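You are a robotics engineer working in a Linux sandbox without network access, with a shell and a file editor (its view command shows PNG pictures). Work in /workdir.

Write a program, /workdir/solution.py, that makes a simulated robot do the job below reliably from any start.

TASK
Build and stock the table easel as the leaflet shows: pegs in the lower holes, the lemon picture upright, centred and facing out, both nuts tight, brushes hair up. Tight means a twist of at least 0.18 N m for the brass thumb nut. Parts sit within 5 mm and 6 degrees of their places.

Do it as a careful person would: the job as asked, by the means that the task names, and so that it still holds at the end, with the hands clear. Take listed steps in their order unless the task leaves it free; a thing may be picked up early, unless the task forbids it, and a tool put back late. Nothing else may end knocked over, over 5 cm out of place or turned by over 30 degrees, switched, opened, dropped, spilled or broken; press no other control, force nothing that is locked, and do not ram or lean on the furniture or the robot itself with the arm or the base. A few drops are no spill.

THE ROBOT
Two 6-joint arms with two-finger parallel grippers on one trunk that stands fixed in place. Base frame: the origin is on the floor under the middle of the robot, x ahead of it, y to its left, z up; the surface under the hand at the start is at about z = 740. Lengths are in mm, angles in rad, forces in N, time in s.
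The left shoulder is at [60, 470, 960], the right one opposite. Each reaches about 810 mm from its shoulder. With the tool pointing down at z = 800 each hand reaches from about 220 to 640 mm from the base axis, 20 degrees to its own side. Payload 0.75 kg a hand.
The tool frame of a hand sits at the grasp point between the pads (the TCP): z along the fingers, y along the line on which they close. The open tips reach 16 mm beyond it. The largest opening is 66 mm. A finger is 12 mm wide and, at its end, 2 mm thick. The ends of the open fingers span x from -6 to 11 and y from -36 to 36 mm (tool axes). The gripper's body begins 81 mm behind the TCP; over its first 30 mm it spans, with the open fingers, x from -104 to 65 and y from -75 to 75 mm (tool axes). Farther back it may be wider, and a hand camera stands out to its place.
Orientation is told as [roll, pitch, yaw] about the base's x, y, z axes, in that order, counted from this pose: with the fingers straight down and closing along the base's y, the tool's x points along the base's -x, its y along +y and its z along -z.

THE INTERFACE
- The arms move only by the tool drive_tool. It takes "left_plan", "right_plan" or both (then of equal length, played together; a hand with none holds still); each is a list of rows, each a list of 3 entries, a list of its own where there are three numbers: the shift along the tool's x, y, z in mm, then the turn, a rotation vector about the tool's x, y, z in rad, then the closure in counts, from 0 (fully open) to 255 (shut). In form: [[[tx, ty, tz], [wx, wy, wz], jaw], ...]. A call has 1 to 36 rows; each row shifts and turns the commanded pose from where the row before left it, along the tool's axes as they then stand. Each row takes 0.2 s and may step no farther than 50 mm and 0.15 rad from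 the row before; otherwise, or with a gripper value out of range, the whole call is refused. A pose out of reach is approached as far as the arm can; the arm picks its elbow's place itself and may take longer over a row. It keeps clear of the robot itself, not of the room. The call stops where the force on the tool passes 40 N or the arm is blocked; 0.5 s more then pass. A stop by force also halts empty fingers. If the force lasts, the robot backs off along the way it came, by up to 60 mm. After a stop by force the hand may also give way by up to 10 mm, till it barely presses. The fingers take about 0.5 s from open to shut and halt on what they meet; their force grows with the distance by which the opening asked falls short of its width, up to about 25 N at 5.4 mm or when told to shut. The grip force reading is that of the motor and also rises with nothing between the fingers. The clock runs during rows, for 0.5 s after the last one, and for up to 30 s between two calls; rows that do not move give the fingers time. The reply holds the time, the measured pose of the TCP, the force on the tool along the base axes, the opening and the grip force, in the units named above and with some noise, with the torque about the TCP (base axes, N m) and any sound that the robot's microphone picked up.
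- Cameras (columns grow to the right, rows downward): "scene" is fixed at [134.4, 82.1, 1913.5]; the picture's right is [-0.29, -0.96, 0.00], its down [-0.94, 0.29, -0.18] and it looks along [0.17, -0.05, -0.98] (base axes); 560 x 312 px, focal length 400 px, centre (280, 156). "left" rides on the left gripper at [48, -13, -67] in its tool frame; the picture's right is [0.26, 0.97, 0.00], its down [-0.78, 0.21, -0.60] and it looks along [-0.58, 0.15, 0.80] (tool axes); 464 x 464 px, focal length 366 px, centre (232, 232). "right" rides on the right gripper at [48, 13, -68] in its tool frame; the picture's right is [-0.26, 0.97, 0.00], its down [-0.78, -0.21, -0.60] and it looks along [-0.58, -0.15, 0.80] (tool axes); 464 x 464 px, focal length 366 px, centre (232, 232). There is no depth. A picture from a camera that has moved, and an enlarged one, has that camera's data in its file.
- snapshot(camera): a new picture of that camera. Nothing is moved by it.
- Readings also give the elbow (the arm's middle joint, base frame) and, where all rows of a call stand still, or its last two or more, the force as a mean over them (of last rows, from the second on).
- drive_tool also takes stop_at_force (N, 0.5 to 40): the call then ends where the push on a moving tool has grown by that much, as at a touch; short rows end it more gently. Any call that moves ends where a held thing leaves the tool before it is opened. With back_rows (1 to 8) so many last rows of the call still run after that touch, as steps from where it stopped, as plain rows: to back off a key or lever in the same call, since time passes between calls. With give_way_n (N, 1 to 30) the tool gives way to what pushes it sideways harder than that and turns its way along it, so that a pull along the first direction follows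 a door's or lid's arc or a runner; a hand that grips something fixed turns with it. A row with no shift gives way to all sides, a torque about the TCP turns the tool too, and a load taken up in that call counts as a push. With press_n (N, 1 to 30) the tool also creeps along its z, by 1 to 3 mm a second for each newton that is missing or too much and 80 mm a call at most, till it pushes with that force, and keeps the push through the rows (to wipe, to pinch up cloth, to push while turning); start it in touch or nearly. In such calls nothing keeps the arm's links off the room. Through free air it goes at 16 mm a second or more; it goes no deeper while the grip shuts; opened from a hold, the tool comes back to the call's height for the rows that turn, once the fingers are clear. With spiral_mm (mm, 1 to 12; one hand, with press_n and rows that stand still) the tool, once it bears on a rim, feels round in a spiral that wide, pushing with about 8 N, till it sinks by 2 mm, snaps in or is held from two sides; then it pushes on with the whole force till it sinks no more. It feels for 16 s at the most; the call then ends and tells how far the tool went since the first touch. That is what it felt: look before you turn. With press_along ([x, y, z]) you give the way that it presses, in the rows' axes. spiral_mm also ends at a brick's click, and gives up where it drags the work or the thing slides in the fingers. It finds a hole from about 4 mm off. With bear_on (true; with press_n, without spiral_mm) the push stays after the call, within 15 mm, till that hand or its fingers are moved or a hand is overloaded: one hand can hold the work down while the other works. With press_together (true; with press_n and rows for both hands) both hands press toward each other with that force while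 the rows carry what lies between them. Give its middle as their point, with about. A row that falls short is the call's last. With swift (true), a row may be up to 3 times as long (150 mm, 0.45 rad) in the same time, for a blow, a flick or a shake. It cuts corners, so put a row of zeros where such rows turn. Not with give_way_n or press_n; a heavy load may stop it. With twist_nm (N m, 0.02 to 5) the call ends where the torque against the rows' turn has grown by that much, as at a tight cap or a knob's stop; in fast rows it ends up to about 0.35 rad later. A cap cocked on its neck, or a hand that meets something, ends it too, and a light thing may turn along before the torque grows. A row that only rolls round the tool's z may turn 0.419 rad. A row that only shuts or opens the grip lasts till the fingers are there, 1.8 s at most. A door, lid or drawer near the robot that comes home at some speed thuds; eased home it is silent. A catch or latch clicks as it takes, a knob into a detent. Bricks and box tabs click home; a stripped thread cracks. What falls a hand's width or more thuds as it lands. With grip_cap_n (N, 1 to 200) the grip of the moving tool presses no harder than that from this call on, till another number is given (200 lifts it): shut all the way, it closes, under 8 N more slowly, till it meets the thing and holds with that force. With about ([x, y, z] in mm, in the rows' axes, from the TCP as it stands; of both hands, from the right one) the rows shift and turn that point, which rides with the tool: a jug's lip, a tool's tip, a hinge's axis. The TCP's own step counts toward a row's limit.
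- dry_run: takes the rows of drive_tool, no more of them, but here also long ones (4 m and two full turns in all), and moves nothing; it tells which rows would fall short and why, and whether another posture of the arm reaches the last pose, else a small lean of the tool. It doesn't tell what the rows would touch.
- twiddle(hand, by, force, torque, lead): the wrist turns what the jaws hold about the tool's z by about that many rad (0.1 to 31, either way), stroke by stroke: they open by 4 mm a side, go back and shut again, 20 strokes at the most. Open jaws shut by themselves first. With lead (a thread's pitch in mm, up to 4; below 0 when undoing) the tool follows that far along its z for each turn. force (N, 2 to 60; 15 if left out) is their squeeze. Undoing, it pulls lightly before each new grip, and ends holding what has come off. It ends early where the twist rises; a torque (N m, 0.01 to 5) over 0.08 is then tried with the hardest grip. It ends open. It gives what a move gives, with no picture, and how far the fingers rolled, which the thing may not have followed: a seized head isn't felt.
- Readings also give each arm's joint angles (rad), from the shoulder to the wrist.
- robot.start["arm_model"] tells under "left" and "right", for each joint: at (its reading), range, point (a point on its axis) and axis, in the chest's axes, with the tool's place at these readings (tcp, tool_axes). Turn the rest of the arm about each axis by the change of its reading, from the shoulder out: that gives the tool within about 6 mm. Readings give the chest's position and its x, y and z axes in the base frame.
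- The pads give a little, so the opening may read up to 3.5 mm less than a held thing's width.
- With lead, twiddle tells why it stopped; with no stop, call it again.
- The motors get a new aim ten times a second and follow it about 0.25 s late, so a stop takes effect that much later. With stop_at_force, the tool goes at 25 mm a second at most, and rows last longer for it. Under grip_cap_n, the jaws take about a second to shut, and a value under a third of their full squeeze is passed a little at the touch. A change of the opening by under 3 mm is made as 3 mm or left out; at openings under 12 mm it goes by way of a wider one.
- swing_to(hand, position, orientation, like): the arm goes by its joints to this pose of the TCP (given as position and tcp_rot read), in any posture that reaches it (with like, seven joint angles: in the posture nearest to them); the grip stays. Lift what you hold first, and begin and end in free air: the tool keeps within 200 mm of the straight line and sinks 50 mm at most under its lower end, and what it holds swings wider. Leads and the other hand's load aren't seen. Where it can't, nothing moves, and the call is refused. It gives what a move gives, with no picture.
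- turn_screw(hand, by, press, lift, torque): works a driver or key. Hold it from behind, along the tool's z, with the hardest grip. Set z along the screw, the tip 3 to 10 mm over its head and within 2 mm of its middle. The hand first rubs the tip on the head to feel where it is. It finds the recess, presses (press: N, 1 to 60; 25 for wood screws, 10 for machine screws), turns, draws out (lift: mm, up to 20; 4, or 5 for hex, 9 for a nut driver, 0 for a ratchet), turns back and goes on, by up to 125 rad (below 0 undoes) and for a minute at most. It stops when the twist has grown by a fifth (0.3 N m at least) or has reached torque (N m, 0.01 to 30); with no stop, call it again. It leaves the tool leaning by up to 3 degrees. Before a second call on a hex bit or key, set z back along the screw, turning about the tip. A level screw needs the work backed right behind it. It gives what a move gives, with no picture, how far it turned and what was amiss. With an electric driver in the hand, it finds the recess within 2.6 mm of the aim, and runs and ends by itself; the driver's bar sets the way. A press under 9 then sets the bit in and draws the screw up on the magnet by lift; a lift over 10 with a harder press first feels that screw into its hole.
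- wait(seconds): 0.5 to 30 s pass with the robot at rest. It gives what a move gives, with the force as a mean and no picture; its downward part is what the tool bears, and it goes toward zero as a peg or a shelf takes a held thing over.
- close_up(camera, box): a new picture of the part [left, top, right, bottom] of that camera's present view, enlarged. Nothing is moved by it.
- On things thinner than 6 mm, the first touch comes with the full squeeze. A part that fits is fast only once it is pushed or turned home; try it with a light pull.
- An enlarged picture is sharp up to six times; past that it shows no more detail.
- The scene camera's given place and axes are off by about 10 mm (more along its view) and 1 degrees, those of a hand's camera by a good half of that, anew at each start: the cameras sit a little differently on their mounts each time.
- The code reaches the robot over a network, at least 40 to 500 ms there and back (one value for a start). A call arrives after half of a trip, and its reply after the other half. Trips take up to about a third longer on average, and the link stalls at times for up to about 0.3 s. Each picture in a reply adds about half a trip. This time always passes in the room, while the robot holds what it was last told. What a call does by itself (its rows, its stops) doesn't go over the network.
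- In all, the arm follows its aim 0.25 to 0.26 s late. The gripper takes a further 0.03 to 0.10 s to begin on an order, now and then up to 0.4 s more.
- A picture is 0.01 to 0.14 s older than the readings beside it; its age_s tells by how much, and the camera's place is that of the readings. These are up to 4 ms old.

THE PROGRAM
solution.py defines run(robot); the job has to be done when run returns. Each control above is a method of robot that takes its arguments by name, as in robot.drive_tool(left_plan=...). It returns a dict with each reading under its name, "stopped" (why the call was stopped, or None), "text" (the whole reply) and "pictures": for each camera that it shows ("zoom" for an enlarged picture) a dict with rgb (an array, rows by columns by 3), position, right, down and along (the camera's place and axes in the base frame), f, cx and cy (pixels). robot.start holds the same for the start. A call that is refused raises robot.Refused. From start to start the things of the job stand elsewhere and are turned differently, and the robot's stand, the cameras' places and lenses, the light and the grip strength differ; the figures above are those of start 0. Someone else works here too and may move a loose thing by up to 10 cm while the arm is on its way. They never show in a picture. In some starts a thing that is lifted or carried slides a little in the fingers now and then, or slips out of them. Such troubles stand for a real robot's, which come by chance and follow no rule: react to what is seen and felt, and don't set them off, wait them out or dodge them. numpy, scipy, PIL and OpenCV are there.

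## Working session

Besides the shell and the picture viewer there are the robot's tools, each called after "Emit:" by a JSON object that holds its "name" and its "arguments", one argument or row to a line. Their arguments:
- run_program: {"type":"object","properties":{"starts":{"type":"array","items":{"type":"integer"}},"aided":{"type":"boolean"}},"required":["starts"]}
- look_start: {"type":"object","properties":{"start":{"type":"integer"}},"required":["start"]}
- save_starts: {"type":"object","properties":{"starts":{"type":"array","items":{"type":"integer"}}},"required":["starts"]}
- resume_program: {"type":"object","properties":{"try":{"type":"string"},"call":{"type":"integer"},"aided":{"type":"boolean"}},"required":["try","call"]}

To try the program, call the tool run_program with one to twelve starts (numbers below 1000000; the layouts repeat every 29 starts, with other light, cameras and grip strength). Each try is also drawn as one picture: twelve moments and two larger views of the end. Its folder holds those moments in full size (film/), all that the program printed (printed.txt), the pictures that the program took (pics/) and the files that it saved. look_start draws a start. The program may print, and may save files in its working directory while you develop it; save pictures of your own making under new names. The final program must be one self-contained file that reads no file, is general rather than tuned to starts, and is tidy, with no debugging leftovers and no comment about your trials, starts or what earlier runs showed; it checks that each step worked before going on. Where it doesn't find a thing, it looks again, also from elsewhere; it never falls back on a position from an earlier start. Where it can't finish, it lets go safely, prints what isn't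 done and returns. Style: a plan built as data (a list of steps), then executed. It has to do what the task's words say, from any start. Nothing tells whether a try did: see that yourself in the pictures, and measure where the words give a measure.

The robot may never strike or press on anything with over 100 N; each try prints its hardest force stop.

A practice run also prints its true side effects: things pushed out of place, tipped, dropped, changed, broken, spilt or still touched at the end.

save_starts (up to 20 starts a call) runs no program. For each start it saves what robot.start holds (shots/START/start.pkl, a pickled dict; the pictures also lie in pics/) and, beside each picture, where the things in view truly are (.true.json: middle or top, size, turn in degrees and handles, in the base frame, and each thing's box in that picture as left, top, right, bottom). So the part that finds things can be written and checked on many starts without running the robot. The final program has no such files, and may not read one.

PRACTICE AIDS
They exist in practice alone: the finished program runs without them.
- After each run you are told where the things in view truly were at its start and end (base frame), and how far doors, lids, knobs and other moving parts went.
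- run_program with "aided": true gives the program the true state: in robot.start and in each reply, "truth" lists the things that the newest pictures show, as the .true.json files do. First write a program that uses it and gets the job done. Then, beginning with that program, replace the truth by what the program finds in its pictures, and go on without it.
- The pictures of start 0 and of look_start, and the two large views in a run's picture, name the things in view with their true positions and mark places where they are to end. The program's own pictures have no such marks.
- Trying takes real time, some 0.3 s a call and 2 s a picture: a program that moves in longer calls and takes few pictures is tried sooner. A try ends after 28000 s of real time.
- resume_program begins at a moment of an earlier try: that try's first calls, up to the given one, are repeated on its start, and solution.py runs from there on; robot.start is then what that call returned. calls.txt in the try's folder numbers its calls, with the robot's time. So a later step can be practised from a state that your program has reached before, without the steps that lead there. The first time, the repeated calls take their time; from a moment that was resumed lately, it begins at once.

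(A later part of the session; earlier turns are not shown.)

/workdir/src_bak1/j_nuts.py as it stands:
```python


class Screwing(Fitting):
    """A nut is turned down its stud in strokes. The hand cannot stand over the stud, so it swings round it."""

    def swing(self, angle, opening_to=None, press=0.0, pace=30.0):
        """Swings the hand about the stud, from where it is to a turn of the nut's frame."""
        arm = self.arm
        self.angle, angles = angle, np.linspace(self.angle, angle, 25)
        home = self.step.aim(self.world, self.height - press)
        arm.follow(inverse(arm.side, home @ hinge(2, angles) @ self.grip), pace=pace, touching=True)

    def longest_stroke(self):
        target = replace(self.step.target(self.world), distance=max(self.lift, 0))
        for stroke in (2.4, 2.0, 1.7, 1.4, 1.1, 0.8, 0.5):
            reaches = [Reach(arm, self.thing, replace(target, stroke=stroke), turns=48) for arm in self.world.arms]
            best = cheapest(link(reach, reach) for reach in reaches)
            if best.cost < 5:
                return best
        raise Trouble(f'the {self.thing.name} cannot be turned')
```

```bash
cd /workdir; cat src/j_nuts.py src/f_world.py
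```

```text
# ---------------------------------------------------------------- the nuts

LEAD = 1.15 / (2 * np.pi)  # mm for each rad
RAIL_THICKNESS = 13.3


def round_stud(arm, seat, grip, start, end):
    """Postures that swing a hand clockwise round a stud, since it cannot stand over it and roll."""
    return inverse(arm.side, seat @ hinge(2, -np.linspace(start, end, 25)[1:]) @ grip)


class Threading(Fitting):
    """A nut is set on its stud and turned under a light push until the stud is in it."""

    def room_needed(self):
        turns = hinge(2, -np.linspace(0, self.step.stroke, 4))
        tools = self.step.aim(self.world) @ turns @ self.spin @ inv(self.thing.local)
        return super().room_needed() + [part for tool in tools for part in hand_at(self.arm, tool, WIDEST)]

    def swing(self, angle):
        seat, grip = self.step.aim(self.world, self.step.entry - 3.5), self.spin @ inv(self.thing.local)
        self.arm.follow(round_stud(self.arm, seat, grip, 0, angle), pace=25, touching=True)
        self.spin = self.spin @ turn(Z, -angle)
        self.thing.loosen(0.3)

    def bear_on(self):
        self.push(self.step.entry - 3, 2)
        self.swing(self.step.stroke)
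        self.watch()
        if self.lift > self.step.entry - 3:
            self.swing(-self.step.stroke)

    def sink(self):
        return True

    def check(self):
        if self.miss() > 3 or self.lift > self.step.entry - 2:
            raise Trouble(f'the {self.thing.name} is not on its stud')


class Tightening:
    """A nut is run down its stud in strokes, until the hardest grip slips on it."""

    def __init__(self, world, step):
        self.world, self.step, self.nut = world, step, world[step.thing]
        self.nut.put(self.nut.T, doubt(2, 0.01), world['rail'])
        self.nut.play = self.nut.covariance([1, 1, 0.7, 0.006, 0.006, 0.001], self.nut.T)
        self.stroke, self.carry, self.grip = self.longest_stroke()
        self.arm, self.turned, self.first_lifts = self.carry.arm, 0.0, []

    @property
    def seat(self):
        return pose(self.step.aim(self.world)[:3, :3], self.nut.T[:3, 3])

    @property
    def lift(self):
        return move(inv(self.world['rail'].T), self.nut.T[:3, 3])[2] - RAIL_THICKNESS

    @property
    def left(self):
        """The lift as the last few pictures and the turns since then tell it."""
        return np.median(self.first_lifts[-5:]) - LEAD * self.turned

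    def longest_stroke(self):
        lift, choices = np.clip(self.lift, 0, self.step.entry), []
        seated = self.seat @ shift(0, 0, -lift)
        for stroke in (2.4, 2.0, 1.7, 1.4, 1.1, 0.8, 0.6, 0.4):
            target = Target(seated @ shift(0, 0, 1.5), seated[:3, 2], lift, stroke=stroke)
            reaches = [Reach(arm, self.nut, target, turns=48) for arm in self.world.arms]
            choices.append((stroke, cheapest(link(reach, reach) for reach in reaches)))
        stroke, carry = min(choices, key=lambda choice: choice[1].cost + 6 / choice[0])
        note('strokes', [(s, c.cost) for s, c in choices], stroke)
        if carry.cost == np.inf:
            raise Trouble(f'the {self.nut.name} cannot be turned')
        return stroke, carry, inv(seated) @ carry.pick.tool

    def watch(self):
        for share in (1, 2, 3):
            self.nut.loosen(share)
            self.world['rail'].loosen(share)
            seen = self.world.look(self.arm.camera, [self.world['rail'], self.nut])
            note('  see', list(seen.values()), self.nut.quality, self.world['rail'].quality, self.lift, self.step.lift(self.world))
            if seen[self.nut]:
                self.first_lifts.append(self.lift + LEAD * self.turned)
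                return
        raise Trouble(f'the {self.nut.name} is not seen on its stud')

    def begin(self):
        arm = self.arm
        if arm_clearance(arm, arm.q[None], [(self.nut.shape, self.nut.T)])[0] < 15:
            withdraw(arm, self.carry.pick.opening)
        park(self.world.other(arm))
        arm.open(self.carry.pick.opening)
        travel_to(arm, backed(self.seat @ self.grip, RETREAT))
        self.watch()
        arm.go(self.seat @ self.grip)
        self.watch()

    def turn(self, pieces):
        """Makes a stroke, lets go and swings back; gives the mean twist that was read. Slipping fingers may walk
        along the nut and would then drag the easel, so the stroke ends early if they do."""
        arm, seat, angle, twists = self.arm, self.seat, 0.0, []
        arm.settle(seat @ self.grip, -6 * arm.T[:3, 2], 2.2)
        start = gap(arm.T, seat @ self.grip)  # note
        arm.shut(200)
        if not -5 < arm.width - self.carry.width < 2.5:
            raise Trouble(f'the {self.nut.name} was not grasped well')
        grip = inv(seat) @ arm.T
        for goal in np.linspace(0, self.stroke, pieces + 1)[1:]:
            arm.follow(round_stud(arm, seat, grip, angle, goal), pace=40 if pieces == 1 else 25, touching=True)
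            angle, (force, torque) = goal, arm.wrench
            twists.append((torque + np.cross(arm.T[:3, 3] - self.nut.middle, force) / 1000) @ seat[:3, 2])
            walked = gap(arm.T, seat @ turn(Z, -angle) @ grip)
            note('    piece', angle, twists[-1], force, walked[:3]) if pieces > 1 else 0  # note
            if norm(walked[:3]) > 4:
                break
        note('stroke', self.lift, self.left, angle, start[:3], walked[:3], np.mean(twists))
        self.turned += angle
        self.nut.local = self.nut.local @ shift(0, 0, -LEAD * angle * (pieces == 1))
        arm.open(min(self.carry.pick.opening, 46))
        arm.follow(round_stud(arm, self.seat, self.grip, angle, 0.08), round_stud(arm, self.seat, self.grip, 0.08, 0),
                   pace=(60, 12))
        self.watch()
        return np.mean(twists)

    def run(self):
        try:
            self.begin()
            while self.left > 1.6 and LEAD * self.turned < self.step.entry + 2:
                self.turn(1)
            enough, twists = self.turned + (min(self.left, 1.6) + 1.1) / LEAD, []
            while self.turned < enough and not (len(twists) > 3 and min(twists[-2:]) > np.mean(twists[:2]) + 0.1):
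                twists.append(self.turn(int(self.stroke / 0.5) + 1))
            if self.left > 1 or self.lift > 1.5:
                raise Trouble(f'the {self.nut.name} does not get tight')
        finally:
            withdraw(self.arm, self.carry.pick.opening)


# ---------------------------------------------------------------- centring the canvas

FINGERTIPS = np.array([3.7, 0.0, 16.0])


def nudging_postures(arm, point, way, length):
    """Postures, the easiest first, in which shut fingers are at a point and can push along a way from there."""
    random, count = arm.world.random, 3000
    tools = swing(Z, way) @ hinge(2, random.uniform(-np.pi, np.pi, count)) @ hinge(1, random.uniform(0, 1.5, count))
    tools = shift(point) @ tools @ hinge(2, random.uniform(-np.pi, np.pi, count)) @ shift(-FINGERTIPS)
    postures, ends = inverse(arm.side, tools), inverse(arm.side, shift(length * way) @ tools)
    ease = np.minimum(np.minimum(slack(postures), slack(ends)), 0.35) + 0.15 * tools[:, :3, 2] @ way
    order = np.argsort(-ease)[:300]
    order = order[np.minimum(slack(postures[order]), slack(ends[order])) > 0.05]
    return postures[order], ends[order]


class Centring:
    """The canvas creeps while the nuts are turned; shut fingers slide it back to the middle of the ledge."""

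    def __init__(self, world, step):
        self.world, self.step, self.canvas = world, step, world[step.thing]
        self.things = [world['base'], world['ledge'], self.canvas]

    @property
    def offset(self):
        return np.mean([move(inv(middle), self.canvas.middle)[1]
                        for middle in (self.world['ledge'].T, self.world['base'].T @ EASEL)])

    def watch(self, arm):
        self.canvas.play = self.canvas.covariance([0.3, 4, 0.1, 0.003, 0.01, 0.01], self.canvas.T)
        self.canvas.loosen()
        seen = self.world.look(arm.camera, self.things)[self.canvas]
        note('  canvas', seen, self.canvas.quality, self.offset)
        return seen

    def view(self, arm, beside=()):
        """Takes a camera to where it sees the front of the canvas."""
        for _ in range(3):
            postures = viewpoints(arm, self.canvas.middle, (280, 460), (0.5, 1.5), 4000)
            postures = postures[(forward(arm.side, postures) @ arm.camera.local)[:, :3, 2] @ self.canvas.T[:3, 0] > 0.5]
            postures = postures[arm_clearance(arm, postures, list(beside)) > 20]
            if reach_any(arm, postures) and self.watch(arm):
                return
        raise Trouble('the canvas is not seen on the easel')

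    def slide(self):
        world, side, length = self.world, np.sign(self.offset), abs(self.offset) + 14
        way = -side * self.canvas.T[:3, 1]
        for arm in world.arms[::int(side)]:
            starts, ends = nudging_postures(arm, move(self.canvas.T, (-1, side * 104, 50)), way, length)
            clear = arm_clearance(arm, ends, world.placed([self.canvas]), 0) > 5
            park(world.other(arm))
            arm.open(0)
            if reach_any(arm, starts[clear], 8):
                break
        else:
            raise Trouble('the canvas cannot be pushed')
        observer, start, pushed = world.other(arm), arm.T, 9.0
        self.watch(arm)
        self.view(observer, arm.placed())
        while side * self.offset > 1 and pushed < length + 16:
            pushed += np.clip(side * self.offset * 0.7, 1.5, 6)
            arm.go(shift(pushed * way) @ start, 2, touching=True)
            self.watch(observer)
        arm.go(start, 6)

    def run(self):
        self.view(nearer_arm(self.world, self.canvas.middle))
        for _ in range(3):
            if abs(self.offset) > 2:
                self.slide()
        if abs(self.offset) > 4:
            raise Trouble('the canvas is not centred')


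# ---------------------------------------------------------------- the world: looking and keeping clear

THINGS = {'base': 'base', 'leaflet': 'leaflet', 'canvas': 'canvas', 'holder': 'holder', 'rack': 'rack',
          'ledge': 'ledge', 'upright 1': 'upright', 'upright 2': 'upright', 'rail': 'rail', 'clamp': 'clamp',
          'cup': 'cup', 'yellow pot': 'yellow pot', 'green pot': 'green pot', 'red brush': 'red brush',
          'blue brush': 'blue brush', 'nut 1': 'nut', 'nut 2': 'nut', 'peg 1': 'peg', 'peg 2': 'peg'}
PLATFORM = Shape([Solid(box((-200, 170), (-900, 900), (600, 845)))]
                 + [Solid(box((-20, 140), (y - 80, y + 80), (845, 1010))) for y in (-470, 470)])
UNSEEN = Shape([Solid(box((200, 1100), (-900, 900), (TABLE_Z, TABLE_Z + 160)))])
SEEN = 0.48


class World:
    """The robot, the things on the table and what the pictures tell of them."""

    def __init__(self, robot):
        self.robot, self.belief, self.random = robot, Filter(), np.random.default_rng(0)
        self.arms = [Arm(self, name) for name in SIDES]
        self.things = {name: Thing(self.belief, name, kind) for name, kind in THINGS.items()}
        self.lenses = {name: Picture(None, shot['rgb'], shot['f'], (shot['cx'], shot['cy']))
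                       for name, shot in robot.start['pictures'].items()}
        self.table, self.surveyed, self.done = np.array([(450.0, 0.0), (451.0, 1.0)]), False, []

    def __getitem__(self, name):
        return self.things[name]

    def other(self, arm):
        return self.arms[arm is self.arms[0]]

    def holder_of(self, thing):
        return next((arm for arm in self.arms if arm.load is thing), None)

    def swap(self, one, other):
        self.things[one], self.things[other] = self[other], self[one]
        self[one].name, self[other].name = one, other

    def relocate(self, thing, T):
        """Notes that a thing has been taken from where it rested."""
        if self['holder'].parent is thing:
            self['holder'].put(self['holder'].T, flat_doubt(4, 0.04))
        thing.parent, thing.local = None, T

    def call(self, control, **arguments):
        reply = getattr(self.robot, control)(**arguments)
        for arm in self.arms:
            if arm.name + '_joint angles' in reply:
                reading, arm.width = joint_reading(reply, arm.name), reply[arm.name + '_grip_width']
                arm.wrench = np.array([reply[arm.name + '_force'], reply[arm.name + '_wrist_torque']])
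                if arm.name + '_plan' in arguments or np.abs(reading - arm.joints.reading).max() > 1e-4:
                    arm.joints.moved(reading)
        return reply

    def placed(self, without=()):
        return [(thing.shape, thing.T) for thing in self.things.values() if thing.found and thing not in without]

    def backdrop(self, without=()):
        """All that a camera may see."""
        top = Shape([Solid(box(*self.table.T, (TABLE_Z - 30, TABLE_Z)), 'table')])
        return self.placed(without) + [(top, np.eye(4))] + [part for arm in self.arms for part in arm.placed()]

    def window(self, camera, C, points):
        """The part of a camera's view, as left, top, right and bottom, that shows some points enlarged."""
        lens = self.lenses[camera.name]
        pixels = np.clip(lens.pixels(move(inv(C), points)), 0, lens.size)
        share = np.clip(((np.ptp(pixels, axis=0) + 16) / lens.size).max(), 1 / 4, 1)
        corner = np.clip((pixels.min(0) + pixels.max(0) - share * lens.size) / 2, 0, (1 - share) * lens.size)
        return np.rint(np.r_[corner, corner + share * lens.size]).astype(int).tolist()

    def shoot(self, camera, window=None):
        if window is None or window[2] - window[0] > 0.8 * self.lenses[camera.name].size[0]:
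            shot = self.call('snapshot', camera=camera.name)['pictures'][camera.name]
        else:
            shot = self.call('close_up', camera=camera.name, box=window)['pictures']['zoom']
        return Picture(camera, shot['rgb'], shot['f'], (shot['cx'], shot['cy']))

    def fit(self, picture, thing, sought=None):
        spread = self.belief.spread(relative(thing, picture.camera))
        found = fit(picture, picture.camera.T, thing.shape, thing.T, self.backdrop([thing]), spread, sought)
        return found if found and found.count >= 22 else None

    def measure(self, picture, thing, sought=None):
        """Corrects the belief by a thing's edges in a picture. Gives the fit, or None if the thing is hidden."""
        for again in (True, True, False):
            found = self.fit(picture, thing, sought)
            if not found or found.quality < SEEN:
                return found
            G, step = relative(thing, picture.camera), gap(thing.T, found.T)
            self.belief.correct(G, step)
            if not again or norm(step[:3]) < 4 and norm(step[3:]) < 0.03:
                self.belief.P = self.belief.narrowed(G, found.information)
                return found

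    def track(self, pictures, thing):
        """Measures a thing in some pictures and allows for a jolt if that fits them clearly better. Tells for each
        picture whether the thing was seen, or None if it was hidden."""
        before, outcomes = self.belief.state(), []
        for jolt, order in ((0, 1), (1, 1), (1, -1))[:len(pictures) + 1]:
            self.belief.restore(before)
            thing.loosen(jolt)
            fits = [self.measure(picture, thing) for picture in pictures[::order]][::order]
            if len(pictures) > 1:
                fits = [found and self.fit(picture, thing) for found, picture in zip(fits, pictures)]
            if not jolt:
                weights = np.array([min(found.count, 80) if found else 1e-3 for found in fits])
            thing.quality = np.average([found.quality if found else 0.4 for found in fits], weights=weights)
            merit = thing.quality - 0.08 if jolt else max(thing.quality, SEEN)
            outcomes.append((merit, self.belief.state(), [found and found.quality >= SEEN for found in fits]))
            if merit > 0.85 or weights.max() < 30:
                break
        _, state, seen = max(outcomes, key=lambda outcome: outcome[0])
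        self.belief.restore(state)
        note('    jolt', thing.name, [outcome[0] for outcome in outcomes]) if state is not outcomes[0][1] else 0  # note
        return seen

    def picture(self, camera, points=None):
        """A new picture, enlarged around the points if any are given."""
        return self.shoot(camera, None if points is None else self.window(camera, camera.T, points))

    def study(self, pictures, things):
        return {thing: self.track(pictures, thing) for thing in things if thing.found}

    def look(self, camera, things):
        return {thing: seen[0] for thing, seen in self.study([self.picture(camera)], things).items()}

    def obstacles(self, arm, without=()):
        unseen = [] if self.surveyed else [(UNSEEN, np.eye(4))]
        return self.placed([arm.load, *without]) + self.other(arm).placed() + [(PLATFORM, np.eye(4))] + unseen


def clearance(points, radii, obstacles, floor=TABLE_Z, most=30.0):
    """For each set of spheres, its least distance from the table and the obstacles, up to a most."""
    least = np.minimum((points[..., 2] - radii).min(1) - floor, most)
    low, high = (points - radii[:, None]).min(1) - most, (points + radii[:, None]).max(1) + most
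    for shape, T in obstacles:
        corners = move(T, box(*zip(shape.low, shape.high)))
        sets = np.flatnonzero(((low < corners.max(0)) & (high > corners.min(0))).all(1) & (least > -3))
        local = (points[sets] - T[:3, 3]) @ T[:3, :3]
        i, j = np.nonzero(np.maximum(shape.low - local, local - shape.high).max(2) - radii < least[sets, None])
        if len(i):
            distance = np.min([solid.distance(local[i, j]) for solid in shape.solids], 0)
            np.minimum.at(least, sets[i], distance - radii[j])
    return least


def arm_clearance(arm, postures, obstacles, opening=None, laden=False, floor=TABLE_Z):
    """The clearance of an arm, and of its load if laden, in each posture."""
    points, radii = arm.spheres(postures, arm.width if opening is None else opening)
    if laden and arm.load:
        skin, tools = move(arm.load.local, SKINS[arm.load.kind]), forward(arm.side, postures)
        points = np.concatenate([points, skin @ tools[:, :3, :3].transpose(0, 2, 1) + tools[:, None, :3, 3]], 1)
        radii = np.r_[radii, np.zeros(len(skin))]
    return clearance(points, radii, obstacles, floor)


SKINS = {kind: shape.skin(max(6, shape.radius / 10)) for kind, shape in SHAPES.items()}
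KEPT_UPRIGHT = ('cup', 'yellow pot', 'green pot')


def route(arm, goal, margin=18.0, sway=0.5):
    """Postures that take an arm to a goal posture clear of everything, by way of random ones if need be."""
    world, start = arm.world, arm.q
    obstacles, weights = world.obstacles(arm), np.array([550, 500, 400, 130, 220, 110])
    ends = arm_clearance(arm, np.array([start, goal]), obstacles, laden=True) - 1.5

    def lean(postures):
        if arm.load is None or arm.load.kind not in KEPT_UPRIGHT:
            return np.zeros(len(postures))
        return angle_between((forward(arm.side, postures) @ arm.load.local)[:, :3, 2], Z)

    def passable(postures):
        room = [end + 0.08 * norm((postures - q) * weights) for end, q in zip(ends, (start, goal))]
        return ((arm_clearance(arm, postures, obstacles, laden=True) >= np.minimum(np.minimum(*room), margin))
                & (lean(postures) < lean(np.array([start, goal])).max() + sway))

    def leg(a, b):
        return np.linspace(a, b, int(norm((b - a) * weights) / 18) + 2)

    def around(q):
        """Postures above and behind one."""
        tools = [shift(0, 0, up) @ forward(arm.side, q) @ shift(0, 0, -back)
                 for up, back in ((70, 0), (180, 0), (320, 0), (0, 70), (80, 70), (200, 140))]
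        return np.vstack([inverse(arm.side, np.array(tools)), q - np.outer((0.25, 0.55, 0.9), np.eye(6)[1])])

    nodes, verdicts = np.array([start, goal]), {}
    for spread in (0, 0.2, 0.3, 0.5, 0.5, 1, 1, 1.5, 2):
        extra = np.vstack([around(start), around(goal)])
        if spread:
            mixed = nodes[world.random.integers(len(nodes), size=(2, 30))]
            extra = mixed[0] + world.random.uniform(0, 0.5, (30, 1)) * (mixed[1] - mixed[0])
            extra += spread * (world.random.normal(0, (0.3, 0.25, 0.3, 0.5, 0.4, 0.5), (30, 6)) - (0, 0.3, 0, 0, 0, 0))
        extra = extra[slack(extra) > 0]
        nodes = np.vstack([nodes, extra[passable(extra)]]) if len(extra) else nodes
        lengths = norm((nodes[:, None] - nodes) * weights) + 120
        for _ in range(80):
            failed = np.array([edge for edge, passed in verdicts.items() if not passed], int).reshape(-1, 2)
            blame = 15 * np.bincount(failed.ravel(), minlength=len(nodes))
            costs = lengths + blame + blame[:, None]
            costs[failed[:, 0], failed[:, 1]] = costs[failed[:, 1], failed[:, 0]] = np.inf
            before = dijkstra(costs, indices=1, return_predecessors=True)[1]
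            if before[0] < 0:
                break
            way = [0]
            while way[-1] != 1:
                way.append(before[way[-1]])
            for i, j in zip(way, way[1:]):
                if (i, j) not in verdicts:
                    verdicts[i, j] = passable(leg(nodes[i], nodes[j])).all()
                if not verdicts[i, j]:
                    break
            else:
                return [leg(nodes[i], nodes[j]) for i, j in zip(way, way[1:])]
    raise Trouble(f'no way was found for the {arm.name} arm')


def drive(arm, legs):
    for leg in legs:
        arm.follow(leg[1:], pace=40.0 if arm.load else 80.0)


def travel(arm, goal):
    """Takes an arm to a posture; the other arm makes way if need be."""
    other = arm.world.other(arm)
    if np.abs(goal - arm.q).max() > 0.02:
        try:
            legs = route(arm, goal)
        except Trouble:
            if not other.load:
                drive(other, route(other, Arm.PARKED))
            legs = route(arm, goal, 10.0, 1.2)
        drive(arm, legs)


def park(*arms):
    for arm in arms:
        if np.abs(Arm.PARKED - arm.q).max() > 0.15:
            travel(arm, Arm.PARKED)
```

```bash
cd /workdir; cat src/g_find.py src/e_arm.py
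```

```text
# ---------------------------------------------------------------- finding things

TABLE_HUES = np.array([-0.1, 0.21])
COMPASS = np.array([np.cos(np.arange(16) * np.pi / 8), np.sin(np.arange(16) * np.pi / 8)])
LEAST_IN_SIGHT = {'base': 0.5, 'leaflet': 0.3, 'canvas': 0.6, 'rack': 0.6}
CONVINCING = {'ledge': 0.72, 'upright': 0.77, 'rail': 0.72, 'clamp': 0.72, 'canvas': 0.62}
STANDS = {'canvas': 'holder', 'red brush': 'rack', 'blue brush': 'rack'}


def likeness(picture):
    """How much each pixel looks like each colour, taking the table's green as the measure."""
    rgb = cv2.GaussianBlur(picture.rgb, (0, 0), 0.7)
    tones, glare = tone(rgb), np.clip((rgb.max(-1) - np.float32(215)) / 30, 0, 1)[..., None]
    few, table = tones[::4, ::4].reshape(-1, 3), np.r_[2.8, TABLE_HUES]
    for width in (0.12, 0.08, 0.05):
        green = few[(norm(few[:, 1:] - table[1:]) < width) & (few[:, 0] > 2.3)]
        table = np.median(green, 0) if len(green) > 60 else table
    apart = []
    for mean, spread in zip(TONES, TONE_SPREADS):
        off = (tones - np.float32(table) - mean) / spread
        paled = np.where(off * np.sign(mean) * (-1, 1, 1) < 0, 1 - 0.6 * glare, 1) if mean[0] >= 0 else 1
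        apart.append(np.square(off * paled).sum(-1))
    like = 1 / (1 + np.square(np.stack(apart, -1) / 7))
    like[..., :1] *= 1 - glare
    like[..., 1:] *= 1 - like[..., :1]
    return like


class Sight:
    """A picture sorted into colours, with the depth and paint of the known things that it shows."""

    def __init__(self, world, picture):
        self.world, self.picture, self.like = world, picture, likeness(picture)

    def widen_table(self):
        """Takes the green that shows into the table's known extent."""
        v, u = np.nonzero(cv2.erode(self.like[..., 0], np.ones((9, 9)))[::4, ::4] > 0.5)
        C = self.picture.camera.T
        rays = self.picture.rays(4.0 * np.c_[u, v]) @ C[:3, :3].T
        rays = rays[rays[:, 2] < -0.45]
        if len(rays) > 300:
            low, high = np.percentile(C[:2, 3] + rays[:, :2] * (TABLE_Z - C[2, 3]) / rays[:, 2:], (0.5, 99.5), axis=0)
            self.world.table = np.array([np.minimum(low, self.world.table[0]), np.maximum(high, self.world.table[1])])

    def leave_out(self, thing):
        with_it = [other for other in self.world.things.values() if other is thing or other.parent is thing]
        self.C, self.others = self.picture.camera.T, self.world.backdrop(with_it)
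        grid = np.moveaxis(np.mgrid[:self.picture.size[1] + 1:3, :self.picture.size[0] + 1:3][::-1], 0, -1)
        self.rays = self.picture.rays(grid.reshape(-1, 2)) @ self.C[:3, :3].T
        depth, self.paint = (a.reshape(grid.shape[:2]) for a in cast(self.C[:3, 3], self.rays, self.others)[:2])
        self.depth = np.where(self.paint > 0, depth, 1e6)
        return self

    def colours(self, pixels, distance, paints):
        """At some pixels: the likeness to some paints, to what is known to be there, and whether that hides them."""
        u, v = np.moveaxis(np.clip(np.rint(pixels), 0, self.picture.size - 1).astype(int), -1, 0)
        known, depth = self.paint[(v + 1) // 3, (u + 1) // 3], self.depth[(v + 1) // 3, (u + 1) // 3]
        hidden = ~self.picture.holds(pixels) | (depth < distance - 3) | (known == paints)
        return self.like[v, u, paints], np.maximum(self.like[v, u, 0], self.like[v, u, known]), hidden

    def shows(self, shape, T):
        """The shares of a placed shape that are in sight, and that are in sight and look like the bare table."""
        seen = move(inv(self.C) @ T, shape.middle + 0.9 * (shape.skin(shape.radius / 5) - shape.middle))
        pixels = self.picture.pixels(seen)
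        hidden = self.colours(pixels, norm(seen), -1)[2]
        return (~hidden).mean(), (~hidden * self.colours(pixels, norm(seen), 0)[0]).mean()

    def seeds(self, colour, height):
        """Where things of a colour, with their middles at that height, may be."""
        like = np.zeros(self.paint.shape)
        some = cv2.dilate(self.like[..., PAINTS[colour]], np.ones((5, 5)))[::3, ::3]
        like[:some.shape[0], :some.shape[1]] = some
        rays = self.rays[((like > 0.3) & (self.paint != PAINTS[colour])).ravel() & (self.rays[:, 2] < -0.15)]
        return (self.C[:3, 3] + rays * (height - self.C[2, 3]) / rays[:, 2:])[:, :2]


class Template:
    """A shape that rests on the table. A place of it is an x, a y and a heading."""

    def __init__(self, shape, up, lift=0.0):
        T = swing(up, Z) @ shift(-shape.middle)
        self.shape, self.rest = shape, shift(0, 0, TABLE_Z + lift - move(T, shape.points)[:, 2].min()) @ T
        self.middle, self.round = move(self.rest, shape.middle), not shape.symmetry and up[2] != 0
        solids = [solid for solid in shape.solids if solid.colour != 'table']
        skins = [solid.middle + 0.85 * (solid.skin(shape.radius / 12) - solid.middle) for solid in solids]
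        paints = np.repeat([PAINTS[solid.colour] for solid in solids], [len(skin) for skin in skins])
        paints[::2][paints[::2] == PAINTS['white']] = PAINTS['print']
        some = np.random.default_rng(0).permutation(len(paints))[:60]
        self.inside, self.paints = move(self.rest, np.vstack(skins)[some]), paints[some]
        directions = np.vstack([DRAWS[:40, :3], box(*[(-1, 1)] * 3)])
        self.corners = move(self.rest, shape.points[np.unique((shape.points @ directions.T).argmax(0))])

    def pose(self, place):
        return shift(place[0], place[1], 0) @ turn(Z, place[2]) @ self.rest

    def scores(self, sight, places):
        """How well, from 0 to 1, its colours show within its silhouette at each place and not around it."""
        views = hinge(2, places[:, 2])
        views[:, :2, 3] = places[:, :2]
        views = inv(sight.C) @ views
        inside, corners = (points @ views[:, :3, :3].transpose(0, 2, 1) + views[:, None, :3, 3]
                           for points in (self.inside, self.corners))
        like, _, hidden = sight.colours(sight.picture.pixels(inside), norm(inside), self.paints)
        filled = np.where(hidden, 0.3, like).mean(1) * np.clip(3 * (~hidden).mean(1), 0, 1)
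        distance, corners = norm(corners).min(1)[:, None], sight.picture.pixels(corners)
        margin = 1.5 + (2.5 + self.shape.radius / 60) * sight.picture.focal / distance[..., None]
        rim = np.take_along_axis(corners, (corners @ COMPASS).argmax(1)[..., None], 1) + margin * COMPASS.T
        sides = np.roll(rim, -1, 1) - rim
        rim = np.concatenate([rim + share * sides for share in (0.15, 0.5, 0.85)], 1)
        like, usual, hidden = sight.colours(rim, distance, PAINTS[self.shape.colour])
        clear = np.where(hidden, 0.6, np.maximum(usual, 0.6 * (1 - like)))
        worst = clear.reshape(len(places), 3, -1).mean(1).min(1)
        return filled * np.average(clear, 1, np.tile(np.sqrt(norm(sides)), 3)) * (0.4 + 0.6 * np.minimum(worst / 0.6, 1))

    def refine(self, sight, places):
        """The best place near each of some places, and its score."""
        length = np.ptp(self.corners[:, :2], axis=0).max()
        for width in (1, 0.7, 0.5, 0.3, 0.2, 0.1):
            jitter = sight.world.random.normal(0, width, (len(places), 70, 3)) * (3 + length / 16, 3 + length / 16, 0.12)
            jitter[:, 0] = 0
            tried = places[:, None] + jitter * (1, 1, not self.round)
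            scores = self.scores(sight, tried.reshape(-1, 3)).reshape(len(places), -1)
            places = tried[range(len(places)), scores.argmax(1)]
        return places, scores.max(1)

    def guesses(self, sight, seeds):
        """The best few places, well apart, near some seeds; with their scores."""
        if not len(seeds):
            return []
        random, draws = sight.world.random, min(len(seeds) * (6 if self.round else 120), 9000)
        places = np.c_[random.choice(seeds, draws) + random.normal(0, 2, (draws, 2)), random.uniform(-np.pi, np.pi, draws)]
        places, scores = self.refine(sight, places[self.apart(places, self.scores(sight, places), 14)])
        return [(scores[k], self, places[k]) for k in self.apart(places, scores, 4)]

    def apart(self, places, scores, count):
        kept, left = [], scores.copy()
        while len(kept) < count and left.max() >= 0:
            kept.append(left.argmax())
            left[norm(places[:, :2] - places[kept[-1], :2]) < min(np.ptp(self.corners, axis=0).min() + 8, 40)] = -1
        return kept


def templates(thing):
    """The ways that a thing may rest: as it was laid out or, once it has been handled, on any side."""
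    if not thing.handled:
        shape = CANVAS_IN_HOLDER if thing.kind == 'canvas' else thing.shape
        return [Template(shape, X if thing.kind == 'upright' else Z, 4 * thing.kind.endswith('brush'))]
    ups = [Z, X, -Z, Y, -X, -Y][:2 if thing.kind == 'rail' else {0: 3, 2: 4, 1: 6}[thing.shape.symmetry]]
    return [Template(thing.shape, up) for up in ups if np.ptp(thing.shape.points @ up) < 60 or up is Z and thing.kind == 'canvas']


def vacant(world, thing, places):
    """Whether a thing may stand at each of some places: on the table and not within another thing."""
    points = np.c_[places[:, :2], np.full(len(places), TABLE_Z + 5)]
    free = ((places[:, :2] > world.table[0] - 15) & (places[:, :2] < world.table[1] + 15)).all(1)
    for shape, T in world.placed([thing]):
        if shape is not SHAPES.get(STANDS.get(thing.kind)):
            free &= np.min([solid.distance(move(inv(T), points)) for solid in shape.solids], 0) > 3
    return free


def narrow_doubt(shape, T):
    """How far off a pose may be that was found by colours alone."""
    A, size = adjoint(shift(shape.middle)), shape.high - shape.low
    up, loose = np.abs(T[2, :3]), 2.5 if shape.colour == 'white' else 1
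    return A @ np.diag(np.square(np.r_[3 + (1 - up) * (size / 22 + loose), 0.02 + 0.02 * loose * up])) @ A.T


def examine(sight, thing, template, place):
    """The way round, if there is a clear one, in which a guess fits the picture's edges."""
    ways, places = [], np.array([place, place + (0, 0, np.pi)][:1 if template.round else 2])
    if thing.kind in ('canvas', 'leaflet') and not thing.handled:
        places = places[np.cos(places[:, 2]) > 0]
    for place, score in zip(*template.refine(sight, places)):
        T = template.pose(place)
        if score < 0.2 or sight.shows(thing.shape, T)[0] < LEAST_IN_SIGHT.get(thing.kind, 0.8):
            continue
        found = fit(sight.picture, sight.C, template.shape, T, sight.others, narrow_doubt(thing.shape, T))
        if found and found.count >= 30 and found.quality * score ** 0.5 > 0.38:
            turned_by = Rotation.from_matrix((found.T @ inv(template.rest))[:3, :3]).as_euler('xyz')[2]
            ways.append((found.quality, score, template, [*move(found.T, template.shape.middle)[:2], turned_by]))
    ways.sort(key=lambda way: -way[0])
    undecided = len(ways) > 1 and thing.kind not in ('rail', 'rack') and ways[0][0] < ways[1][0] + 0.08
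    return [way for way in ways[:1] if way[0] > CONVINCING.get(thing.kind, 0.55) and not undecided]


def find(sight, thing):
    """Looks in a picture for a thing on the table, by its colours and then by its edges."""
    world, guesses = sight.world, []
    sight.leave_out(thing)
    for template in templates(thing):
        seeds = sight.seeds(thing.shape.colour, template.middle[2])
        guesses += template.guesses(sight, seeds[vacant(world, thing, seeds)])
    verdicts = [verdict for score, template, place in sorted(guesses, key=lambda guess: -guess[0])[:4]
                if score > 0.2 and vacant(world, thing, place[None])[0]
                for verdict in examine(sight, thing, template, place)]
    if not verdicts:
        return False
    *_, template, place = max(verdicts, key=lambda verdict: verdict[0] * verdict[1] ** 0.5)
    T, tilt = template.pose(place), 0.03 if thing.handled or thing.kind in STANDS else 0.003
    if thing.found and template.shape is thing.shape:
        T = min(T @ symmetries(thing.shape, 72), key=lambda alike: norm(gap(alike, thing.T)[3:]))
    thing.put(T, [40, 40, 2 if thing.handled else 0.2, tilt, tilt, 0.003 if template.round else 0.1],
              pivot=shift(*place[:2], TABLE_Z))
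    thing.play = None
    if template.shape is CANVAS_IN_HOLDER:
        world['holder'].put(T @ shift(0, 0, -HOLDER_FLOOR), flat_doubt(1.5, 0.01), thing)
    found = world.measure(sight.picture, thing, narrow_doubt(thing.shape, T) / 9)
    if not found or found.quality < SEEN:
        thing.lose()
    return thing.found


def scan(arm):
    """Takes a picture, measures what is known, and looks for what has been moved or not yet been found."""
    world, picture = arm.world, arm.world.shoot(arm.camera)
    sight = Sight(world, picture)
    sight.widen_table()
    seen = {thing: seen[0] for thing, seen in world.study([picture], world.things.values()).items()}
    arm.views += bool(seen.get(world['base']))
    for thing in world.things.values() if arm.views >= 3 else [world['base']]:
        if thing.kind == 'holder' or thing.found and (thing.parent or seen.get(thing, None) is None):
            continue
        if thing.found:
            if seen[thing] and thing.quality > CONVINCING.get(thing.kind, 0):
                continue
            in_sight, bare = sight.leave_out(thing).shows(thing.shape, thing.T)
            note('  missed', thing.name, thing.quality, in_sight, bare) if in_sight > .5 else 0  # note
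            if in_sight < 0.5 or bare < 0.12 and (in_sight < 0.8 or not thing.shape.symmetry):
                continue
        if find(sight, thing):
            seen[thing] = True
            note('  found', thing.name, thing.middle)
        elif thing.found and bare > 0.5 * in_sight:
            thing.lose()
    return seen


def viewpoints(arm, point, distances, slants, count=1500):
    """Random postures from which an arm's camera looks at a point, so far off and so far from the vertical."""
    random = arm.world.random
    slant, bearing = random.uniform(*slants, count), random.uniform(-np.pi, np.pi, count)
    C = hinge(2, bearing) @ hinge(1, np.pi - slant) @ hinge(2, random.uniform(-np.pi, np.pi, count))
    C[:, :3, 3] = point - (C[:, :3, 2] - 0.1 * C[:, :3, 1]) * random.uniform(*distances, (count, 1))
    postures = inverse(arm.side, C @ inv(arm.camera.local))
    return postures[slack(postures) > 0.12]


def reach_any(arm, postures, margin=25.0):
    """Takes an arm to the first of some postures that is clear and can be got to."""
    obstacles, tries = arm.world.obstacles(arm), 0
    for q in postures[:60]:
        if tries < 3 and arm_clearance(arm, q[None], obstacles, laden=True)[0] >= margin:
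            try:
                legs = route(arm, q)
            except Trouble:
                tries += 1
                continue
            drive(arm, legs)
            return True
    return False


def scan_from(arm, point, distances=(380, 520), slants=(0, 0.8)):
    postures = viewpoints(arm, np.r_[point[:2], TABLE_Z + 20], distances, slants)
    postures[:4] = postures[np.argsort(np.abs(postures[:4] - arm.q).max(1))]
    return scan(arm) if reach_any(arm, postures) else {}


def nearer_arm(world, point):
    arm = world.arms[int(point[1] < 0)]
    park(world.other(arm))
    return arm


def sweep(world, wanted, around):
    """Looks at the table from many places, outward from a point, until the wanted things are found."""
    for spacing in (190, 150, 120):
        spots = np.array([(x, y) for x in np.arange(330, 780, spacing) for y in np.arange(-700, 800, spacing)], float)
        spots = np.vstack([around[:2], spots + world.random.uniform(-25, 25, spots.shape)])
        for spot in spots[np.argsort(norm(spots - around[:2]))]:
            if all(thing.found for thing in wanted):
                return
            if not world['base'].found or ((spot > world.table[0] + 30) & (spot < world.table[1] - 30)).all():
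                scan_from(nearer_arm(world, spot), spot)
    missing = [thing.name for thing in wanted if not thing.found]
    if missing:
        raise Trouble('not found: ' + ', '.join(missing))


def survey(world):
    """Finds the base, learns each arm's errors from views of it, and finds everything else."""
    base = world['base']
    for arm in world.arms:
        arm.anchor()
    sweep(world, [base], np.array([500.0, 60.0]))
    for arm in world.arms:
        park(world.other(arm))
        for _ in range(14):
            if arm.views < 6:
                scan_from(arm, base.middle + (0, 20 * arm.side * arm.views, 0), (330, 480), (0, 1))
        if arm.views < 4:
            raise Trouble(f'the {arm.name} camera does not see the base')
    for arm in world.arms[::-1]:
        for spot in ((-80, 380), (120, 380), (-120, 150)):
            if not all(thing.found for thing in world.things.values()):
                park(world.other(arm))
                scan_from(arm, base.T[:2, 3] + np.multiply(spot, (1, arm.side)))
    sweep(world, list(world.things.values()), base.middle)
    world.surveyed, base.play = True, base.covariance(flat_doubt(6, 0.03), base.T)


# ---------------------------------------------------------------- driving an arm

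def joint_reading(reply, name):
    return np.delete(np.array(reply[name + '_joint angles'], float), 2)


def told_pose(shot):
    u, _, v = np.linalg.svd(np.array([shot['right'], shot['down'], shot['along']]).T)
    return pose(u @ v, shot['position'])


def hand_spheres(side):
    """Points with radii that cover a gripper and, apart from it, one finger."""
    def cover(pieces):
        skins = [Solid(points).skin(spacing) for points, spacing, _ in pieces]
        return np.vstack([np.c_[skin, np.full(len(skin), piece[2])] for skin, piece in zip(skins, pieces)])
    return (cover([(piece, 16, 4) for piece in hand_pieces(side)]),
            cover([(FINGER_TIP, 5, 0), (FINGER_ROOT, 11, 1.5)]))


class Arm:
    """An arm with its gripper and camera. It offsets each command by the joints' sag and friction."""
    PARKED = np.array([-0.9, -0.5, 1.7, 0.0, 1.5, 0.0])
    MASSES = ((1, 0.8, (20, 0, 200)), (2, 0.7, (0, 0, 160)), (5, 0.9, (0, 0, 90)))
    SOFTNESS = np.array([0, 2.75, 2.55, 9, 4.5, 0]) / 1000
    FRICTION = np.array([4, 12, 6.5, 4, 4, 5]) / 1000
    GRAIN = np.array([0.1] * 3 + [np.radians(0.01)] * 3)  # the robot rounds each row to this

    def __init__(self, world, name):
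        self.world, self.name, self.side = world, name, SIDES[name]
        start = world.robot.start
        self.joints = Joints(world.belief, self.side, joint_reading(start, name))
        self.camera = Frame(world.belief, name)
        self.camera.put(told_pose(start['pictures'][name]), doubt(5, 0.008), self.joints)
        self.hand, self.finger = hand_spheres(self.side)
        self.width, self.jaw, self.load = start[name + '_grip_width'], 0, None
        self.way, self.turned_at, self.learned, self.trust = np.ones(6, int), None, np.zeros((2, 6)), 0
        self.sent, self.aim, self.views, self.wrench = None, None, 0, None

    @property
    def q(self):
        return self.joints.q

    @property
    def T(self):
        return self.joints.T

    def placed(self, q=None, opening=None):
        """Its links and fingers as placed shapes."""
        frames, opening = chain(self.side, self.q if q is None else q), opening or self.width
        return ([(UPPER_LINK, frames[1]), (LOWER_LINK, frames[2]), (HANDS[self.side], frames[6])]
                + [(FINGERS[sign], frames[6] @ shift(0, sign * opening / 2, 0)) for sign in (1, -1)])

    def spheres(self, postures, opening):
        """Centres, for each posture, and radii of spheres that cover the arm."""
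        frames, finger = chain(self.side, postures), self.finger + (0, opening / 2, 0, 0)
        links = [(6, np.vstack([self.hand, finger, finger * (1, -1, 1, 1)])),
                 (2, np.array([(0, 0, z, 46.0) for z in range(0, 301, 30)])),
                 (1, np.array([(0, 0, z, 55.0) for z in range(180, 301, 40)]))]
        centres = [points[:, :3] @ frames[k][:, :3, :3].transpose(0, 2, 1) + frames[k][:, None, :3, 3]
                   for k, points in links]
        return np.concatenate(centres, 1), np.concatenate([points[:, 3] for _, points in links])

    def sag(self, q):
        frames, S, torque = chain(self.side, q), screws(self.side, q), np.zeros(6)
        for k, mass, centre in self.MASSES:
            torque[:k + 1] += 9.8e-3 * mass * (S[:3].T + np.cross(S[3:].T, move(frames[k], centre)))[:k + 1, 2]
        return self.SOFTNESS * torque

    def lag(self, q):
        """How far a command has to lie beyond joints that have come to rest."""
        return self.sag(q) + self.learned[(self.way + 1) // 2, range(6)]

    def excess(self):
        return self.sent - self.joints.reading - self.joints.errors[2] - self.lag(self.q)

    def learn(self):
        """Corrects the lag by where the last free move ended, as far as the readings and pictures tell."""
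        used = (self.way + 1) // 2, range(6)
        self.learned[used], self.trust = np.clip(self.learned[used] + self.trust * self.excess(), -0.016, 0.016), 0

    def anchor(self):
        """Makes the commanded pose known by naming it."""
        q = self.joints.reading + self.sag(self.q)
        T = forward(self.side, q)
        try:
            self.world.call('swing_to', hand=self.name, position=T[:3, 3].tolist(), like=np.insert(q, 2, 0).tolist(),
                            orientation=Rotation.from_matrix(T[:3, :3] @ DOWN).as_euler('xyz').tolist())
        except self.world.robot.Refused:
            pass
        self.sent, self.aim, self.trust = q, T, 0

    def send(self, commands, **options):
        rows, longer = [], 3 if options.get('swift') else 1
        for T in forward(self.side, np.array(commands)):
            step = gap(self.aim, T)
            parts = int(max(norm(step[:3]) / 49, norm(step[3:]) / 0.148) / longer) + 1
            for here in [nudge(self.aim, step * (k + 1) / parts) for k in range(parts)]:
                row = np.rint(gap(self.aim, here) / self.GRAIN) * self.GRAIN
                self.aim = nudge(self.aim, row)
                rows.append([row[:3].tolist(), row[3:].tolist(), self.jaw])
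        self.sent = commands[-1]
        for k in range(0, len(rows), 36):
            stopped = self.world.call('drive_tool', **{self.name + '_plan': rows[k:k + 36]}, **options)['stopped']
            if stopped:
                self.anchor()
                raise Stopped(f'the {self.name} arm was {stopped}')

    def commands(self, path, pace):
        """Those that lead through the postures of a path by at most pace mm a row."""
        tools, turns = forward(self.side, path), np.abs(np.diff(path, axis=0))
        strides = np.maximum(norm(np.diff(tools[:, :3, 3], axis=0)), 260 * norm(turns))
        run = np.r_[0, np.cumsum(strides + 1e-6)]
        for count in itertools.count(1):
            ramp = np.minimum(np.minimum(np.arange(count) + 1, count - np.arange(count)), max(1, min(pace / 8, 4)))
            if run[-1] * ramp.max() / ramp.sum() <= pace:
                break
        stops = np.r_[0, np.cumsum(ramp)] / ramp.sum() * run[-1]
        postures = np.array([np.interp(stops, run, column) for column in path.T]).T
        commands = []
        for k, q in enumerate(postures):
            ahead = postures[k:] - q
            change = ahead[(np.abs(ahead) > 0.0015).argmax(0), range(6)]
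            way = np.where(change != 0, np.sign(change), self.way).astype(int)
            self.way, self.turned_at = way, np.where(way != self.way, q, self.turned_at)
            commands.append(q - self.joints.errors[:2].sum(0) + self.lag(q) + self.FRICTION * self.way)
        return commands + commands[-1:]

    def follow(self, *legs, pace=35.0, touching=False, **options):
        """Moves through the postures of some legs, at one pace or at one for each leg."""
        self.learn()
        commands, start, self.turned_at, paces = [], self.q, self.q, np.resize(pace, len(legs))
        for leg, pace in zip(legs, paces):
            path = np.vstack([start, leg])
            commands, start = commands + self.commands(path, pace), path[-1]
        commands += commands[-1:] * int(pace < 15) + [commands[-1] - self.FRICTION * self.way]
        self.send(commands, swift=bool(paces.max() > 40), **options)
        if np.abs(self.excess()).max() > 0.09:
            self.anchor()
            raise Trouble(f'the {self.name} arm did not get where it was sent')
        self.trust = (0.25 if pace > 25 else 0.45) * (self.way * (start - self.turned_at) > 0.005) * (not touching)

    def straight(self, start, T):
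        path = inverse(self.side, between(start, T))
        if slack(path).min() < -0.09 or np.abs(np.diff(np.vstack([self.q, path]), axis=0)).max() > 0.5:
            raise Trouble(f'the {self.name} arm cannot go straight there')
        return path

    def go(self, T, pace=12.0, touching=False):
        """Takes the tool to a pose in a straight line."""
        self.follow(self.straight(self.T, T)[1:], pace=pace, touching=touching)

    def run_up(self, T, back):
        """Comes to a pose from a little way back, so that all joints have taken up their slack for going on."""
        path = self.straight(shift(back) @ T, T)
        run = path[-1] - path[0]
        way = np.where(np.abs(run) > 0.0005, np.sign(run), self.way)
        run = way * np.maximum(way * run, 0.008)
        self.follow([path[-1] - run], [path[-1] - run / 4], path[-1:], pace=5)

    def off_by(self, T):
        step = gap(self.T, T)
        return max(norm(step[:3]), 80 * norm(step[3:]))

    def settle(self, T, back, within=1.3):
        """Goes to a pose and tries again, from a little way back, until the readings agree."""
        if self.off_by(T) > 7:
            self.go(T)
        for _ in range(3):
            if self.off_by(T) > within:
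                self.run_up(T, back)

    def open(self, width):
        self.jaw = int(round(255 * (1 - np.clip(width, 0, WIDEST) / WIDEST)))
        self.send([self.sent])

    def shut(self, force):
        self.learn()
        self.jaw = 255
        self.send([self.sent] * 2, grip_cap_n=force)
```

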